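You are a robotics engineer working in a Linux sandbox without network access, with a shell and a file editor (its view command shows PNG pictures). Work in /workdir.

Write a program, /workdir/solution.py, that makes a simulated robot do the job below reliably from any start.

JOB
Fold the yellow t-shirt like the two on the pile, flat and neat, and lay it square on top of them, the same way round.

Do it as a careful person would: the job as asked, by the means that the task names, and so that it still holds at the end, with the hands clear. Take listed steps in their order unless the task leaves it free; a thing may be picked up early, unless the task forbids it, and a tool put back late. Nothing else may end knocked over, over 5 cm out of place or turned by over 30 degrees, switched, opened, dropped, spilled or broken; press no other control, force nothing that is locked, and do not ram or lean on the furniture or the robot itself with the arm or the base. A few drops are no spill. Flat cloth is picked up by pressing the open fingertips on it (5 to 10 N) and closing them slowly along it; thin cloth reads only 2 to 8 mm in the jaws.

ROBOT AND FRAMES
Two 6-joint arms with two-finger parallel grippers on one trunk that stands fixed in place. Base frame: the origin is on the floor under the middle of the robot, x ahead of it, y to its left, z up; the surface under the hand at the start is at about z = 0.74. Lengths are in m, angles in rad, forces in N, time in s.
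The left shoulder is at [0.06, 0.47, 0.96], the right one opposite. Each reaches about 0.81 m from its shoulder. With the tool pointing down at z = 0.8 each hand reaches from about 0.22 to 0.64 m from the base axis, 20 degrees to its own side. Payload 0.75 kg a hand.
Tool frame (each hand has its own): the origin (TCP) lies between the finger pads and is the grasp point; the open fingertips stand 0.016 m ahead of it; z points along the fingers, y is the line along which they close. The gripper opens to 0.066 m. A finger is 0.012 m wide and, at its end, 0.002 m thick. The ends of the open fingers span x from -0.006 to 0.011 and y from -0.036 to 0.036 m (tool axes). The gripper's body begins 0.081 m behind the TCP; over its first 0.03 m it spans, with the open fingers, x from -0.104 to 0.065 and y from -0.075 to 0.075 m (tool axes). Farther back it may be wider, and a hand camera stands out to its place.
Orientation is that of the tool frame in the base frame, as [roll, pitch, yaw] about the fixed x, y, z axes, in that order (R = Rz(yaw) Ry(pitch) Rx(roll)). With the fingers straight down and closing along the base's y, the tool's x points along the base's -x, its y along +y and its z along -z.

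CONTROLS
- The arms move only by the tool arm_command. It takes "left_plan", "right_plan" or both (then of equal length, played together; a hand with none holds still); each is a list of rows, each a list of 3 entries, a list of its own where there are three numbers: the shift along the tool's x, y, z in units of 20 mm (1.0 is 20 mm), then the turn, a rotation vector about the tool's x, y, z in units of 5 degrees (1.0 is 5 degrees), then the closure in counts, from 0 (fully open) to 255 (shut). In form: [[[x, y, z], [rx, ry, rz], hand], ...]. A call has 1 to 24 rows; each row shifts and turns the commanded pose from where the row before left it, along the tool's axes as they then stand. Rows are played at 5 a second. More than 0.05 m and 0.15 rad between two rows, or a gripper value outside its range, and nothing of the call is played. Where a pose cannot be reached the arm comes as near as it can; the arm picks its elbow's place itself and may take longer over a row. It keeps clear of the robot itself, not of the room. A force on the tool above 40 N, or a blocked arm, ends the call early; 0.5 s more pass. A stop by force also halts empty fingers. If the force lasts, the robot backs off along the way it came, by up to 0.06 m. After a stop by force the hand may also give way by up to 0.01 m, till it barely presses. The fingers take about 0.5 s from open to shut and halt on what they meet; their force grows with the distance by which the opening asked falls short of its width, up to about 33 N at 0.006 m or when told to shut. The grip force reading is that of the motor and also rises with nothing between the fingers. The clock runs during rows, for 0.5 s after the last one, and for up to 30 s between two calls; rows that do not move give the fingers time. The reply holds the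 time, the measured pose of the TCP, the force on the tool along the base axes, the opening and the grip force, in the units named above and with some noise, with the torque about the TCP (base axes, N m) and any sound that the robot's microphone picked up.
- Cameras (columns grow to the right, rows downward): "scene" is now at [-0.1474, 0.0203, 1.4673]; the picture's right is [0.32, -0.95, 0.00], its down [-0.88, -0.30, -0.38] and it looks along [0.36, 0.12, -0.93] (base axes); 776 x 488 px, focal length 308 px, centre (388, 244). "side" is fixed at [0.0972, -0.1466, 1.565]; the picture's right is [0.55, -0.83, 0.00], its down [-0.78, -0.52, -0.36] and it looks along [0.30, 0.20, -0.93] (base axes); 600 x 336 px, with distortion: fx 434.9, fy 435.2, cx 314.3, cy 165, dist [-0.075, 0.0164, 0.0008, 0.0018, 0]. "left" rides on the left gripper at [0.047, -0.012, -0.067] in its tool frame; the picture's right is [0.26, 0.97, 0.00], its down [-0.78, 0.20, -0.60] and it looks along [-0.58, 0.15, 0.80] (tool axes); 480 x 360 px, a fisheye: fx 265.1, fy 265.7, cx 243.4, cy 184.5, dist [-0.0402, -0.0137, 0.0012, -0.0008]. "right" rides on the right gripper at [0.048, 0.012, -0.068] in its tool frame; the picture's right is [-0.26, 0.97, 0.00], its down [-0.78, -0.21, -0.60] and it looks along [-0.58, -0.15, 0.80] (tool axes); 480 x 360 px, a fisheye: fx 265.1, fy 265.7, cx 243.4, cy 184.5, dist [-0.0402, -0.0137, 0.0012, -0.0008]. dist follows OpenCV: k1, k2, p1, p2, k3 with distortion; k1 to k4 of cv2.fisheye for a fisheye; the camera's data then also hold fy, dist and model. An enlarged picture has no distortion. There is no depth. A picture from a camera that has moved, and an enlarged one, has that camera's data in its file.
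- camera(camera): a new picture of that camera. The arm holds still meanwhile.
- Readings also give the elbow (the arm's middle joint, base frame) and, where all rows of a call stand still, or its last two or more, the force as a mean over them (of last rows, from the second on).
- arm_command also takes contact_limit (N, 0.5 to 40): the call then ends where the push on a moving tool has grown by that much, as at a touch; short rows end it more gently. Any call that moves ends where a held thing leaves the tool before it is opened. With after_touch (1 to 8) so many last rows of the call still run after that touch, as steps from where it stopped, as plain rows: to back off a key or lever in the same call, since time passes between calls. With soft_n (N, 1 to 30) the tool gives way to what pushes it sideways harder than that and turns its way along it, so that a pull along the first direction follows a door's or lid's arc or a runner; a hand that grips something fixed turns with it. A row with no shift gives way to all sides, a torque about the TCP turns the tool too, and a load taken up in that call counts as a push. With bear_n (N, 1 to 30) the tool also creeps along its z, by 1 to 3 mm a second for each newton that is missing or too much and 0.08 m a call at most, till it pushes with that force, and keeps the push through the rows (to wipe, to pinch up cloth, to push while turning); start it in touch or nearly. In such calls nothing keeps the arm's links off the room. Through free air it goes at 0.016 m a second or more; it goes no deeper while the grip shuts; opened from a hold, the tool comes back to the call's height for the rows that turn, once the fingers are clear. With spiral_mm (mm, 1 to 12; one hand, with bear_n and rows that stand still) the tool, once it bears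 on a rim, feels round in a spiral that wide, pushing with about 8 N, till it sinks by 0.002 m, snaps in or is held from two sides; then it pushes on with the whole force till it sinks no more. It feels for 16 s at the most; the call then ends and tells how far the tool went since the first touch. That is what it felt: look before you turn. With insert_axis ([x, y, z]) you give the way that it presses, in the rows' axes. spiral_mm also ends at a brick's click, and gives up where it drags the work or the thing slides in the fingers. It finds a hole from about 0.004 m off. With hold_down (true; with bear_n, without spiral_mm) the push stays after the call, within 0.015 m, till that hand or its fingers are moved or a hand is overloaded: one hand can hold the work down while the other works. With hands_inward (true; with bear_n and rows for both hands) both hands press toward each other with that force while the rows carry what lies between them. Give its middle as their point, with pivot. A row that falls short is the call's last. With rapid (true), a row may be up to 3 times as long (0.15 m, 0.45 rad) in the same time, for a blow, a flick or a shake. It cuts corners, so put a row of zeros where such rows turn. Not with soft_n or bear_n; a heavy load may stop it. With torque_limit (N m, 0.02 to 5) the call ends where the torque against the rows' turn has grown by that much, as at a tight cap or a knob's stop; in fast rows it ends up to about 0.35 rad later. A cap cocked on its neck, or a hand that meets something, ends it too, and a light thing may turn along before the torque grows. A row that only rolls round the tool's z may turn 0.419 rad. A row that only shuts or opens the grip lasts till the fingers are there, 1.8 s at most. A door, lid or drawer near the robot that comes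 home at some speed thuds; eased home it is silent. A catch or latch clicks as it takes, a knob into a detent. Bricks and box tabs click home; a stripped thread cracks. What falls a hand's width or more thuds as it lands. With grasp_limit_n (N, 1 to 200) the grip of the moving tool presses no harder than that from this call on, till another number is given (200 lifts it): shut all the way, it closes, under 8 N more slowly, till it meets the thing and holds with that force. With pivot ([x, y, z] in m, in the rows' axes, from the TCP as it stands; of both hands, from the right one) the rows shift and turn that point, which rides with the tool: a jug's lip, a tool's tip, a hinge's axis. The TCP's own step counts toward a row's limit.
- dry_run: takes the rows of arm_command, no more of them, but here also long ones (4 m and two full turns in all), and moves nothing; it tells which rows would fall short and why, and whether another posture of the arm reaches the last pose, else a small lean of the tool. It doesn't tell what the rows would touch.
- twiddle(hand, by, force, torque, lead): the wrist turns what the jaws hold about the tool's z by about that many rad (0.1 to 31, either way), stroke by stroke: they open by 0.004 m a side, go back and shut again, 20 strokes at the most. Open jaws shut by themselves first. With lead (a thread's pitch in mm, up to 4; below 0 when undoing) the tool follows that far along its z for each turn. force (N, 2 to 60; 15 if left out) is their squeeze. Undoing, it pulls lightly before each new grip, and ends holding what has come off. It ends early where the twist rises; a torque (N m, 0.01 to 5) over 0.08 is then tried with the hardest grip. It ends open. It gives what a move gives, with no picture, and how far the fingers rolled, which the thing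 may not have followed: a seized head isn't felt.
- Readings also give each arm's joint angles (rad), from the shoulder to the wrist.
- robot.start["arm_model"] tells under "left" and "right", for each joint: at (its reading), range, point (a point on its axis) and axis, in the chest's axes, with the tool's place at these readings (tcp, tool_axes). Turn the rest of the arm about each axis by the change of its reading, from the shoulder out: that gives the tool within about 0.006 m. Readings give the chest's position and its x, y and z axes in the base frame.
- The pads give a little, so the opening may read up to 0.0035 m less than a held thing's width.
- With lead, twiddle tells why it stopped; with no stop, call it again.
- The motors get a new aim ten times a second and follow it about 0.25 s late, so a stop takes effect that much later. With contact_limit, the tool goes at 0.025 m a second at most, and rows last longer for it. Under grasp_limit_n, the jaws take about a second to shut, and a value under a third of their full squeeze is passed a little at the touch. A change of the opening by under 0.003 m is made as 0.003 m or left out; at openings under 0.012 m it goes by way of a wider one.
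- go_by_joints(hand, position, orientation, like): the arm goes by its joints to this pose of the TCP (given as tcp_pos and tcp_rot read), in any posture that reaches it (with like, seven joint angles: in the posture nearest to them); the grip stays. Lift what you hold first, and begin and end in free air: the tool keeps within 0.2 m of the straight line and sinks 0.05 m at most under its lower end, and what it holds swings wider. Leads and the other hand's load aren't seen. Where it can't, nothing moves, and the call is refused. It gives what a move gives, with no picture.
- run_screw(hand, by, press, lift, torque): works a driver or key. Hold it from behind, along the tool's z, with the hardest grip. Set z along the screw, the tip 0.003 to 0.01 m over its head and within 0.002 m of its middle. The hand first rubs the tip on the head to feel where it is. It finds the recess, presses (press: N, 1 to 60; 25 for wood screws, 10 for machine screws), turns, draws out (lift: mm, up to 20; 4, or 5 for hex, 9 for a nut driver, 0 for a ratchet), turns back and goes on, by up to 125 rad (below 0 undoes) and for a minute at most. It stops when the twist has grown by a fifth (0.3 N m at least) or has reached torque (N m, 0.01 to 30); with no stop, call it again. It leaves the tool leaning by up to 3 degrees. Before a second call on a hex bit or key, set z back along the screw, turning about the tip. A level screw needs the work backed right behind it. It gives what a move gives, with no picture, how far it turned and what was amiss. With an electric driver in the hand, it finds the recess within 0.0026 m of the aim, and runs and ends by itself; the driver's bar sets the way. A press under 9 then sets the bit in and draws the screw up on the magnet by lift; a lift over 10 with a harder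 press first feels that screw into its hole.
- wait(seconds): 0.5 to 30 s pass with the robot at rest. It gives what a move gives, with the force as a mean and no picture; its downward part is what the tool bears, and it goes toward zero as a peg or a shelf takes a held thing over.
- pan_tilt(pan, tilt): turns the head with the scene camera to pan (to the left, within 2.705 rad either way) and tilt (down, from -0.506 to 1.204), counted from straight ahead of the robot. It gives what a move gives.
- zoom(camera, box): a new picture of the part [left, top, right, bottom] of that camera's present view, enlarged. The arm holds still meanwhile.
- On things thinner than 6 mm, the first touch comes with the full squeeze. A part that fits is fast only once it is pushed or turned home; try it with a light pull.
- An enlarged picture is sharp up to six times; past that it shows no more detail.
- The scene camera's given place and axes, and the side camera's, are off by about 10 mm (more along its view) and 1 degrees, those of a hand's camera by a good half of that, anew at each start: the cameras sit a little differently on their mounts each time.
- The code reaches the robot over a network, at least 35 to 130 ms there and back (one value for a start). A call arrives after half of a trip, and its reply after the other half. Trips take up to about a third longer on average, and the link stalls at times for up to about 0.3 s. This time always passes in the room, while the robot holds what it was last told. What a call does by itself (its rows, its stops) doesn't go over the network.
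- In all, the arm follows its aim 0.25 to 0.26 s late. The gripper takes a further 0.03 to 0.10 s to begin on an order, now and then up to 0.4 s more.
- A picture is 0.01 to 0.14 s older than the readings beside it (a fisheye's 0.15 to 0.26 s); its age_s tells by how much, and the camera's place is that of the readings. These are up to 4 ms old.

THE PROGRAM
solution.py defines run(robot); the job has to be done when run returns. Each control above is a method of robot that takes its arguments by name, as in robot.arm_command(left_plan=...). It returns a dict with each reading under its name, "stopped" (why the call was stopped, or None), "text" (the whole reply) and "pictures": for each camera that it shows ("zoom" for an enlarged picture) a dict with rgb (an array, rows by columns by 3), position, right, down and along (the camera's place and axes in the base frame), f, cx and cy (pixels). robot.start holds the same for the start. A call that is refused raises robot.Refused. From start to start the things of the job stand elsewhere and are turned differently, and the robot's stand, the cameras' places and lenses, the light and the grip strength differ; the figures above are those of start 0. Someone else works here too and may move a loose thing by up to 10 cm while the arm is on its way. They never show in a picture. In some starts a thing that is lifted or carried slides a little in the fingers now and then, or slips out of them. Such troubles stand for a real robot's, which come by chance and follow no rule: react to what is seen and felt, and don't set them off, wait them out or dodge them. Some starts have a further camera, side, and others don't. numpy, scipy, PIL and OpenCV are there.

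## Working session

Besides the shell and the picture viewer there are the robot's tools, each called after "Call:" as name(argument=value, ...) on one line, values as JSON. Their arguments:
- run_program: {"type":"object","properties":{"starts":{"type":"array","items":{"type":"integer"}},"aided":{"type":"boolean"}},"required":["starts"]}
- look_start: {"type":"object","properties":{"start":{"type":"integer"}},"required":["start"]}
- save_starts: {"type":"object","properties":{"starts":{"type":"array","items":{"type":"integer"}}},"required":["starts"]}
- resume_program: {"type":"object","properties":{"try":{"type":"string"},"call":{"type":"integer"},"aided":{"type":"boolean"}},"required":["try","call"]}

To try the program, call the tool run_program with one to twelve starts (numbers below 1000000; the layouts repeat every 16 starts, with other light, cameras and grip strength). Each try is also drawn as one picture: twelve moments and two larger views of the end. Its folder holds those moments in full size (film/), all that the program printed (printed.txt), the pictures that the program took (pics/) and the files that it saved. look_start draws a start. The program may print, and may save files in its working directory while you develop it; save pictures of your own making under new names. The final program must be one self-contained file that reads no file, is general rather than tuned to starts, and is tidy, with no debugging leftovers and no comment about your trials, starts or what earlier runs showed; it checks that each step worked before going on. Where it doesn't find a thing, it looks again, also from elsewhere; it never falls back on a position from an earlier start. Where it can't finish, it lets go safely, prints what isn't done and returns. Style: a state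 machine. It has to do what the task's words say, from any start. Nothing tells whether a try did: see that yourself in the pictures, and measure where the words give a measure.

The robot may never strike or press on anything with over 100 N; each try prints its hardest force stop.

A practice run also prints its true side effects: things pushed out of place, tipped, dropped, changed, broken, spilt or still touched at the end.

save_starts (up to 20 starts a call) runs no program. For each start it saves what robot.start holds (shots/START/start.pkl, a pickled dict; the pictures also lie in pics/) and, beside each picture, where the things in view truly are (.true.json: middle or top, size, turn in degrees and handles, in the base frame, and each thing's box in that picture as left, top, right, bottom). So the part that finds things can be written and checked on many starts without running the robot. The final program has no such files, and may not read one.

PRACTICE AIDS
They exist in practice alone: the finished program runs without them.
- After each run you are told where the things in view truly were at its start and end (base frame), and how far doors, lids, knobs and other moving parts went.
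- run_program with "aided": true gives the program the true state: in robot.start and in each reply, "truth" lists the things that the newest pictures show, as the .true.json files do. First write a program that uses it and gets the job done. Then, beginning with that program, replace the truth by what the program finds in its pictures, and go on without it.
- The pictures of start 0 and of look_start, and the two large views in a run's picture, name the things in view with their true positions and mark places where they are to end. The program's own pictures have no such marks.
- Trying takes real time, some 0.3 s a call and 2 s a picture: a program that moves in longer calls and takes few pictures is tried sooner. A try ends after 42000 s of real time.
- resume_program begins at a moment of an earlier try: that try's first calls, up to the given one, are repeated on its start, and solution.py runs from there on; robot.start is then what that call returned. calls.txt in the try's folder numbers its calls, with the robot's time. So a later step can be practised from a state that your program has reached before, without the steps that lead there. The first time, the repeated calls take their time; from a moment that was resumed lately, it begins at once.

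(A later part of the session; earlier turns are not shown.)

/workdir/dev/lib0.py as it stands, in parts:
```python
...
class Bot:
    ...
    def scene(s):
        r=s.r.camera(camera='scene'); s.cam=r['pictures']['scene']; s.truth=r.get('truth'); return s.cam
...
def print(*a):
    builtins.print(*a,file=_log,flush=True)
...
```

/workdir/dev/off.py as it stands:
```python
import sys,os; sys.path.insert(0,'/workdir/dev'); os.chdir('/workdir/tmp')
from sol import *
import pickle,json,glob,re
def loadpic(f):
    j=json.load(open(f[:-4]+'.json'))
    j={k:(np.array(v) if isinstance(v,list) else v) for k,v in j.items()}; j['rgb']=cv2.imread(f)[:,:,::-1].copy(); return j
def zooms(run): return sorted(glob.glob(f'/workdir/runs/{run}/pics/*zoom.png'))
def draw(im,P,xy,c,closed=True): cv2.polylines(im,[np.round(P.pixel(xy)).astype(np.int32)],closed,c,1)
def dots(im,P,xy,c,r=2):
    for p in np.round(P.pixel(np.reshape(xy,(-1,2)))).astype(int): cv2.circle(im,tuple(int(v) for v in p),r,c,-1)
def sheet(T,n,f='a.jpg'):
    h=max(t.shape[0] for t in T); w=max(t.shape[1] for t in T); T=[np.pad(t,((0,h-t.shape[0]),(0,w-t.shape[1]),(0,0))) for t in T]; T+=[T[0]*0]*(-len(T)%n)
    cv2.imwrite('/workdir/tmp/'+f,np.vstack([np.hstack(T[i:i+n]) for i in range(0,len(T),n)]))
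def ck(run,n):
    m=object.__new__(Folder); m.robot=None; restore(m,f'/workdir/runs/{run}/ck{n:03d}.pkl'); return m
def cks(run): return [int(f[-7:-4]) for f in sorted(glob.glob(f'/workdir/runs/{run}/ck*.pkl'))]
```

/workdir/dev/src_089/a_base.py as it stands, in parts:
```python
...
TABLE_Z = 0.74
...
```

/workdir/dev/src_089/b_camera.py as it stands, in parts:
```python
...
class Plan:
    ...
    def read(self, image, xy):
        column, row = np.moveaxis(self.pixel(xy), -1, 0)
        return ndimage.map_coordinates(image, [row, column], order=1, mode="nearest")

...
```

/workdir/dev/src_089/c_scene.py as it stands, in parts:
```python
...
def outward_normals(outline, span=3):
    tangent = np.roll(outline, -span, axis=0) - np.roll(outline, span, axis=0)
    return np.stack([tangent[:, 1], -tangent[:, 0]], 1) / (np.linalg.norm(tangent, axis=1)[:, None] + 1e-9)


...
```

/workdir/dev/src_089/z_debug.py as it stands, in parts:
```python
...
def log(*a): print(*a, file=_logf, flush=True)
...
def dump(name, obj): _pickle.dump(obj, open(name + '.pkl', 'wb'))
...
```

View /workdir/tmp/a.jpg

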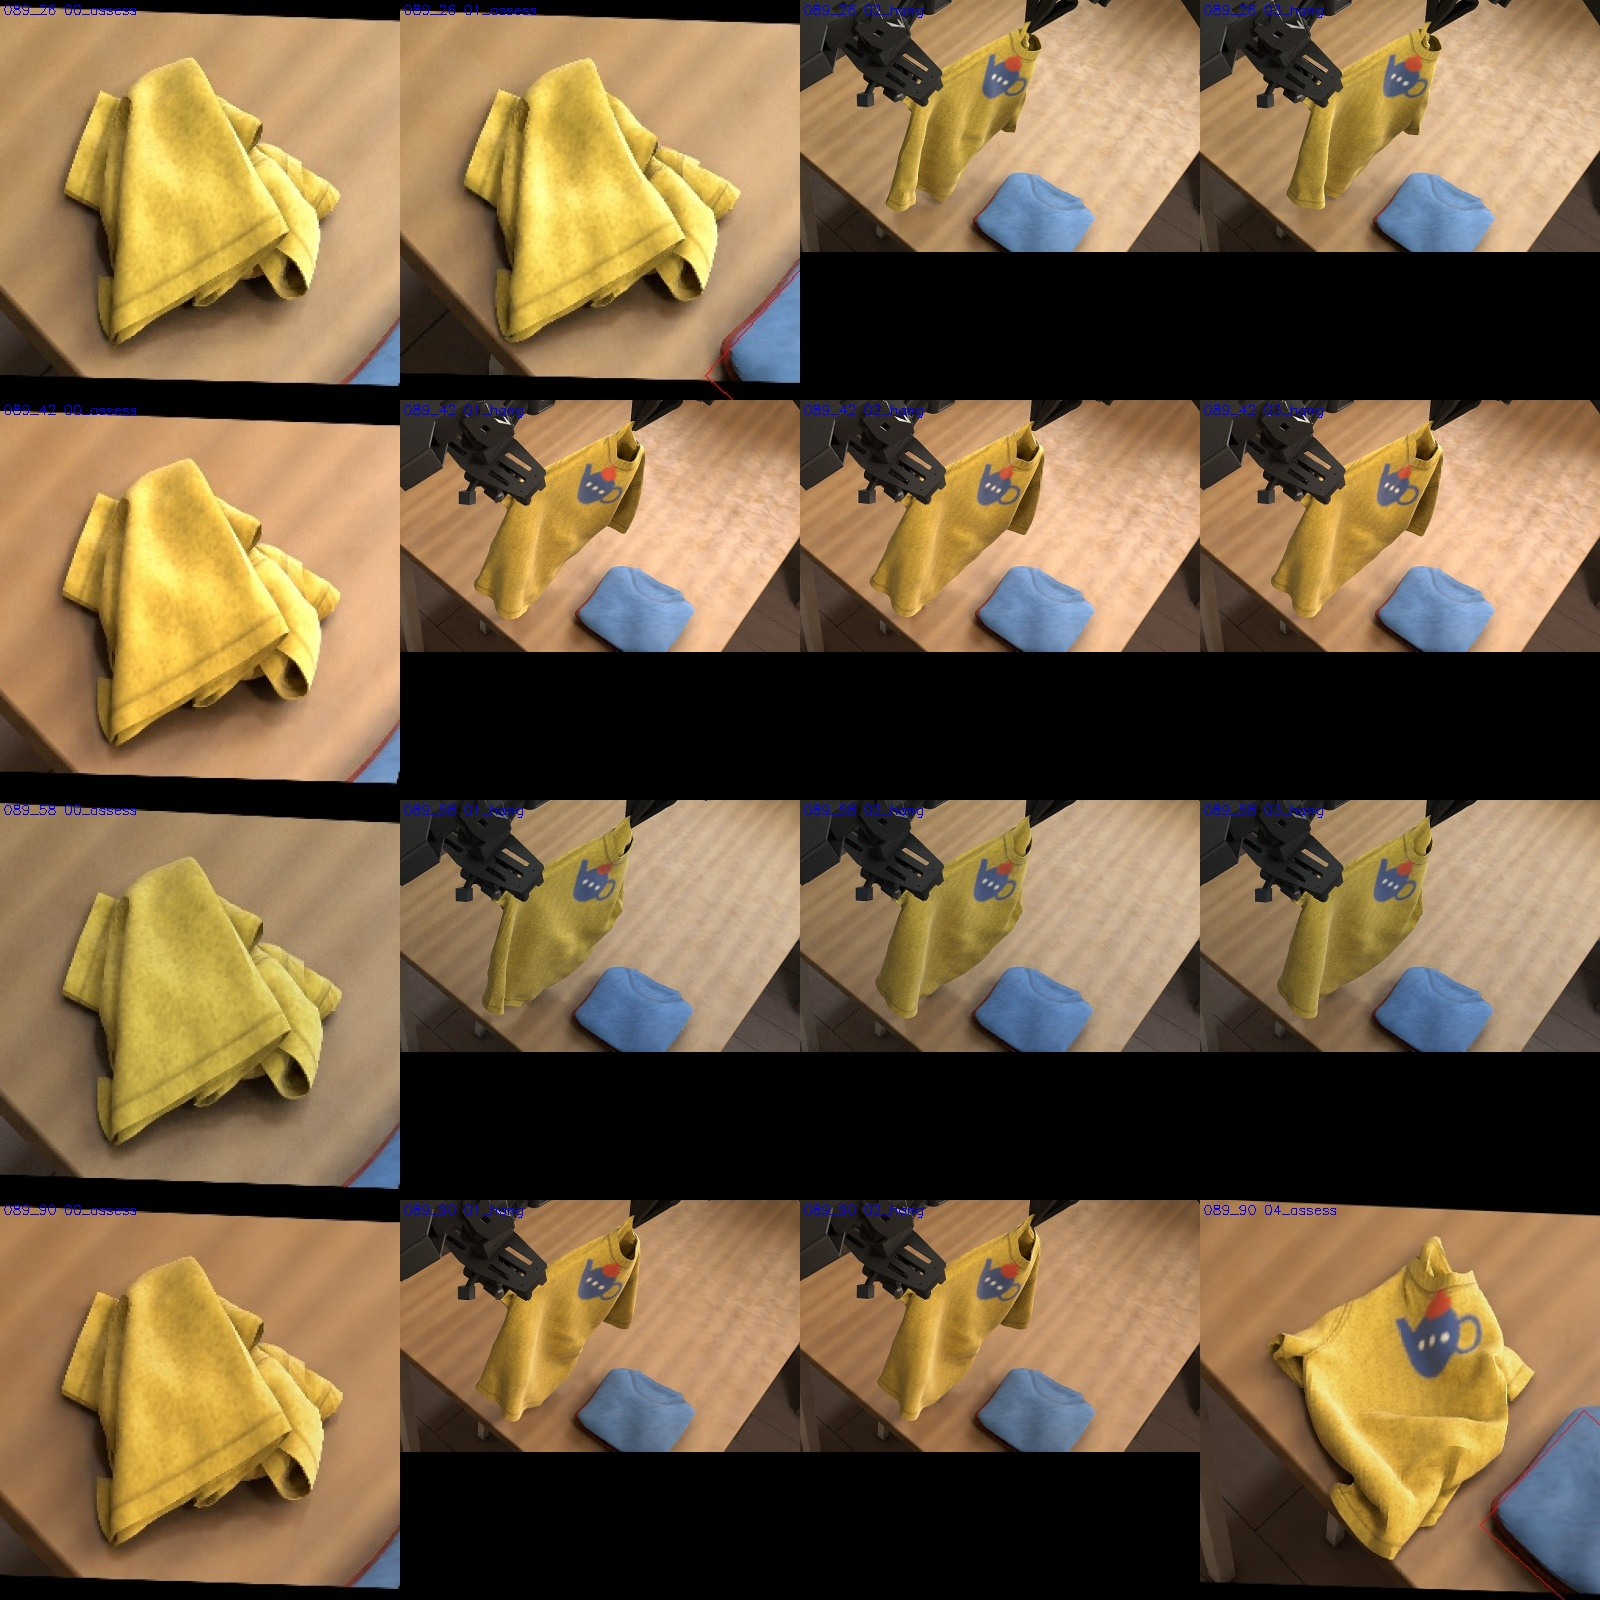

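```bash
cd /workdir/dev; cat > truew.py <<'E'
import re,glob,numpy as np
R=[]
for d in sorted(glob.glob('/workdir/runs/08[129]_*')):
    L=open(d+'/log.txt').read()
    m=re.search(r'TRUE on pile: corners (\[\[.*?\]\]) centre \[(.*?)\] neck \[(.*?)\] own (\[\[.*?\]\]) top (\S+)[^\n]*\n\s+result size \[(.*?)\] low \[(.*?)\] high \[(.*?)\]',L)
    if not m: continue
    c=np.array(eval(m.group(1))); n=np.array(m.group(3).split(),float); s=np.array(m.group(6).split(),float)*1000
    w=float(re.findall(r'strip \[\s*(\S+)',L)[-1])*1000
    R.append([int(d.split('start')[1]),w,*s,np.ptp(c[:,0])-180,np.ptp(c[:,1])-199,c[:,0].min()+90,c[:,0].max()-90,c[:,1].min()+99,c[:,1].max()-99,n[0],float(m.group(5))*1000-781])
R=np.array(R); R=R[np.argsort(R[:,1])]
print('start   w   dw   dl  Tdw  Tdl Tlou Thiu Tlov Thiv neck  top')
for r in R: print(*[f'{x:4.0f}' for x in r])
print(*[f'{x:4.0f}' for x in np.median(R,0)]); print(*[f'{x:4.0f}' for x in R.std(0)])
E
python3 truew.py; python3 - <<'E'
import json,glob
f=sorted(glob.glob('/workdir/shots/*/pics/*scene.true.json'))[:1]
print(f); print(open(f[0]).read()[:1500]) if f else None
E
```

```text
start   w   dw   dl  Tdw  Tdl Tlou Thiu Tlov Thiv neck  top
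 275  142   -5   10   -3    0  -17  -20    0    1  -46   38
 316  143   -9    4  -28   -6   18  -10  -12  -17   -4   41
 297  149   -5    8  -30   -3   -2  -32   -7   -9   -8   36
 291  150   -7   10   -9  -10  -11  -20    5   -4  -21   40
 285  151   11    4   -4  -19    7    3   13   -5  -15   42
 283  151   -4    8  -23  -10   12  -11    6   -3  -14   34
 284  154   12    4   -5  -34   -3   -8   16  -17   11   35
 281  154   17    6    6  -13   -3    3    0  -12  -19   33
 299  155   10    9  -12  -10    8   -4    7   -2   -7   33
 286  158    5   16    3  -23    3    6    8  -14   14   45
 317  158  -10    8  -42    1   16  -26   -6   -4  -30   38
 276  158    5   16   -7    9   -1   -8   -5    5  -10   37
 295  162    9   12   14   -4   -5    9    1   -2   25   44
 320  165   -2    2   -3  -25    8    5   16   -8   27   39
 288  165    2   15  -19  -10   16   -3    0   -9   -5   41
 277  165   12   -4    2  -21   -1    1    3  -17    3   39
 278  166    1   17  -13   -2    9   -4    6    5   -5   37
 293  170   30   29   24  -12   -5   19    5   -6    1   39
 279  170   17   11    4    6    1    5  -12   -5   23   37
  10  171   -9   -1  -21  -24   22    1   19   -4   68   55
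 279  179   30    6   14  -15  -11    3    1  -13    3   34
 285  158    5    8   -5  -10    1   -3    3   -5   -5   38
  61    9   12    7   16   11   10   12    8    6   23    5
['/workdir/shots/0/pics/000_scene.true.json']
{"time_s": 0.0, "things": [{"name": "yellow t-shirt", "centre": [0.369, -0.062, 0.763], "corners": [[0.315, 0.047, 0.745], [0.279, -0.149, 0.758], [0.435, -0.154, 0.764], [0.474, -0.058, 0.742]], "top_z": 0.799, "own_corners": [[0.282, -0.093, 0.742], [0.359, -0.142, 0.755], [0.434, -0.143, 0.752], [0.322, 0.035, 0.741]], "lies_open": 0.24, "neck": [0.479, -0.083, 0.755], "box": [435, 164, 519, 234]}, {"name": "folded blue t-shirt", "centre": [0.355, -0.246, 0.77], "size": [0.18, 0.199, 0.02], "yaw": -97.0, "tilt": 0, "foot_top_z": [0.76, 0.781], "box": [509, 183, 589, 258]}, {"name": "folded red t-shirt", "centre": [0.36, -0.241, 0.75], "size": [0.18, 0.199, 0.02], "yaw": -100.0, "tilt": 0, "foot_top_z": [0.737, 0.762], "box": [506, 187, 564, 258]}]}
```

```bash
cd /workdir/dev; cat > farends.py <<'E'
from off import *
D=[]
for d in sorted(glob.glob('/workdir/runs/0[678]*')):
    run=d.split('/')[-1]
    if not os.path.exists(d+'/log.txt') or int(run[:3])<69: continue
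    L=open(d+'/log.txt').read()
    if not L.startswith('STATE survey'): continue
    m=re.search(r'STATE open_heap call=(\d+)',L)
    if not m: continue
    lay=int(run[9:])%16
    try: M=ck(run,int(m.group(1)))
    except Exception as e: continue
    t=json.load(open(glob.glob(f'/workdir/shots/{lay}/pics/000_scene.true.json')[0]))['things'][0]
    ends=np.array(t['own_corners'])[2:,:2]
    if np.linalg.norm(M.shirt.centre-t['centre'][:2])>.05: continue
    D.append((lay,run,M.shirt.outline,M.shirt.plan.view.position,ends,np.array(t['centre'][:2])))
pickle.dump(D,open('farends.pkl','wb')); print(len(D))
E
python3 farends.py; cat > farends2.py <<'E'
from off import *
D=pickle.load(open('farends.pkl','rb'))
def margin(o,cam,ends,k,p):
    slant=(o-cam[:2])/(cam[2]-TABLE_Z); facing=(outward_normals(o,8)*slant).sum(1)/np.linalg.norm(slant,axis=1)
    P=o-slant*(k*np.maximum(facing,0)**p)[:,None]; G=np.linalg.norm(P[:,None]-P,axis=-1)
    a,b=[np.linalg.norm(o-e,axis=1)<.04 for e in ends]; ok=a[:,None]&b|b[:,None]&a
    return 1000*(G[ok].max()-G[~ok].max()) if ok.any() else np.nan
for k,p in ((.028,1.5),(.02,1.5),(.012,1.5),(0,1),(.028,3),(.02,3),(.02,1)):
    out={}
    for lay,run,o,cam,ends,c in D: out.setdefault(lay,[]).append(margin(o,cam,ends,k,p))
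    print(k,p,' '.join(f'{l}:{np.nanmin(v):.0f}/{np.nanmedian(v):.0f}' for l,v in sorted(out.items())))
E
python3 farends2.py; sed -n '/STATE hang_by_crease/,/STATE take_strip/p' ../runs/089_start10/log.txt | cut -c1-210 | grep -v "pile ends\|roll\|depth"
```

```text
91
0.028 1.5 0:9/11 1:13/14 2:7/8 3:8/9 4:9/10 5:6/8 6:9/10 7:7/8 8:7/9 9:8/9 10:-1/-0 11:6/7 12:10/11 13:10/11 14:7/8 15:6/7
0.02 1.5 0:8/10 1:11/13 2:7/8 3:7/9 4:9/9 5:6/7 6:8/10 7:6/7 8:7/8 9:7/8 10:0/1 11:7/7 12:10/11 13:10/11 14:7/8 15:6/7
0.012 1.5 0:8/10 1:10/12 2:7/8 3:7/9 4:8/9 5:5/7 6:8/9 7:6/7 8:7/8 9:7/8 10:-1/0 11:7/8 12:9/10 13:10/11 14:7/7 15:7/8
0 1 0:7/9 1:7/9 2:4/5 3:7/8 4:8/9 5:5/6 6:7/9 7:5/6 8:6/7 9:6/7 10:-7/-6 11:4/6 12:7/8 13:9/10 14:6/6 15:2/3
0.028 3 0:8/10 1:11/13 2:7/7 3:7/9 4:8/9 5:6/7 6:8/9 7:6/7 8:7/8 9:7/8 10:2/2 11:7/8 12:10/11 13:10/10 14:6/7 15:7/8
0.02 3 0:8/10 1:10/13 2:7/8 3:7/8 4:8/9 5:6/7 6:8/9 7:6/7 8:6/8 9:7/8 10:2/3 11:7/8 12:9/10 13:10/10 14:6/7 15:7/8
0.02 1 0:8/10 1:11/13 2:7/8 3:8/9 4:9/10 5:6/7 6:9/10 7:6/7 8:8/9 9:8/9 10:-0/1 11:7/7 12:10/11 13:10/11 14:7/8 15:6/7
STATE hang_by_crease call=42 t=56.3 real=646
   option -1 left 1.51 0.15 [0.61 0.03] [-0.643 -0.766]
   pinch left meet [0.615 0.079] place [0.612 0.074] cost 1.23 fingers [ 0.51  -0.241 -0.825] y [0.428 0.904 0.   ] right meet [0.443 0.008] place [0.446 0.003] cost 0.28 fingers [ 0.479  0.299 -0.825] y [-0.53
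  . t=61.5 real=649 n=15 l:[0.612 0.074 0.788] lag[0 0 3] F[-12  10   4] o=42.3 r:[ 0.446 -0.001  0.787] lag[-1 -4  2] F[-5 -8  4] o=42.7
  . t=62.8 real=658 n=3 l:[0.612 0.073 0.751] lag[ 0 -1  4] F[-8  7  5] o=42.3 r:[0.447 0.001 0.749] lag[ 0 -5  2] F[ -6 -10   6] o=42.7
  . t=63.5 real=670 n=1 l:[0.612 0.073 0.748] lag[ 0 -1  6] F[-14  10   8] o=42.3 r:[0.448 0.003 0.748] lag[ 1 -3  6] F[-6 -9  8] o=42.7
  . t=64.3 real=684 n=1 l:[0.614 0.072 0.747] lag[ 1 -2  9] F[-14  10   9] o=42.3 r:[0.449 0.004 0.748] lag[ 2 -2 10] F[ -6 -10  10] o=42.7
  . t=66.7 real=721 n=9 l:[0.611 0.078 0.753] lag[ -4  -1 -17] F[ 18 -15  -7] o=1.9 r:[0.446 0.007 0.756] lag[  3  -4 -14] F[ 7 10 -7] o=3.7
   RETRY ['left']
  . t=69.0 real=762 n=9 l:[0.612 0.079 0.746] lag[  0   5 -10] F[ 5 -2 -3] o=41.7
  . t=69.8 real=774 n=1 l:[0.611 0.074 0.759] lag[-2  1  3] F[-17  14   3] o=41.7
  . t=71.0 real=789 n=3 l:[0.61  0.075 0.751] lag[-1  2  4] F[-12  10   4] o=41.7
  . t=71.7 real=800 n=1 l:[0.61  0.074 0.748] lag[0 1 6] F[-5  4  5] o=41.7
  . t=72.5 real=810 n=1 l:[0.611 0.074 0.747] lag[0 1 9] F[-13  11   8] o=41.7
  . t=74.8 real=846 n=9 l:[0.608 0.077 0.754] lag[ -5  -2 -16] F[ 19 -16  -7] o=2.6
STATE stretch_crease call=54 t=74.8 real=846
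  . t=75.8 real=862 n=2 l:[0.606 0.079 0.797] lag[ -8   0 -23] F[ 4 -2 -6] o=2.6 r:[0.445 0.005 0.803] lag[  1  -5 -17] F[ 4  6 -6] o=3.7
  . t=77.8 real=893 n=7 l:[ 0.528 -0.001  0.824] lag[-5 -1  4] F[-14  19   2] o=2.4 r:[ 0.358 -0.203  0.818] lag[ 0  4 -2] F[ 6  6 -5] o=3.7
  . t=78.5 real=903 n=1 l:[0.537 0.006 0.823] lag[-2 -1  3] F[ 6 -8  2] o=2.4 r:[ 0.35  -0.211  0.818] lag[-2  3 -2] F[ 7  6 -5] o=3.7
  . t=79.3 real=911 n=1 l:[0.543 0.014 0.818] lag[-2  0 -2] F[ 5 -7  1] o=2.4 r:[ 0.344 -0.218  0.818] lag[-3  3 -2] F[ 7  6 -3] o=3.7
  . t=80.1 real=921 n=1 l:[0.545 0.018 0.81 ] lag[ -5  -2 -10] F[ 15 -19  -3] o=2.4 r:[ 0.34  -0.224  0.819] lag[-1  4 -1] F[ 7  7 -4] o=3.7
  . t=81.8 real=943 n=6 l:[0.532 0.027 1.056] lag[ -3  -7 -14] F[-1  0 -5] o=2.4 r:[ 0.324 -0.216  1.065] lag[-2 -1 -5] F[ 2  1 -6] o=3.7
  . t=82.8 real=952 n=2 l:[0.531 0.027 1.057] lag[ -8 -12 -13] F[ 17 -24   7] o=2.6 r:[ 0.322 -0.219  1.071] lag[1 1 1] F[7 7 3] o=3.7
   span 0.3232985526882396 asked 0.339
STATE tuck_sides call=61 t=82.8 real=952
  . t=87.5 real=1022 n=19 l:[0.529 0.04  0.747] lag[ -6  -2 -13] F[ 15 -19  -8] o=2.4 r:[ 0.35  -0.217  0.783] lag[23  8 23] F[ 1 -2 26] o=3.7
  . t=89.3 real=1051 n=6 l:[0.525 0.068 0.821] lag[ -3   2 -19] F[ 0  0 -6] o=22.3 r:[ 0.299 -0.227  0.836] lag[-3 -5 -4] F[-1 -1 -7] o=21.8
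STATE check_strip call=63 t=89.3 real=1051
  . t=92.7 real=1058 n=14 l:[0.238 0.498 1.005] lag[-2 -2 -5] F[ 2  0 -5] o=32.3 r:[ 0.238 -0.499  1.005] lag[-2  1 -5] F[-3  3 -6] o=31.8
   piles [('folded b', [0.367, -0.379, 0.77], -132.0), ('folded r', [0.367, -0.335, 0.75], -130.0)]
   truth look [[0.363, -0.246, 0.766], [0.421, -0.271, 0.76], [0.532, -0.007, 0.745], [0.586, -0.065, 0.747]] [0.601, 0.035, 0.742] open 0.5 top 0.781 corners [[0.567, 0.072], [0.316, -0.214], [0.456, -0.298], 
   strip [0.171 0.37 ] [0.609 0.052] [-0.616 -0.788] ends 0.014 0.369
   edge [86. 86. 81. 83. 81. 79. 76. 74. 70. 68.]
   edge [87. 86. 82. 83. 83. 84. 84. 85. 85. 86.]
   strip collar 0.00736592668968047 [-0.004  0.003] print [-0.007  0.104]
   bumps 0.010 off middle 0.001
   taper 0.026
STATE take_strip call=67 t=92.7 real=1061
```

```bash
cd /workdir; ls; wc -l dev/src/*
```

```text
__pycache__
dev
keep
pics
runs
shots
solution.py
start0
tmp
   359 dev/src/a_base.py
   107 dev/src/b_camera.py
   122 dev/src/c_scene.py
   191 dev/src/d_shirt.py
   283 dev/src/e_plan.py
   767 dev/src/f_machine.py
    91 dev/src/z_debug.py
  1920 total
```

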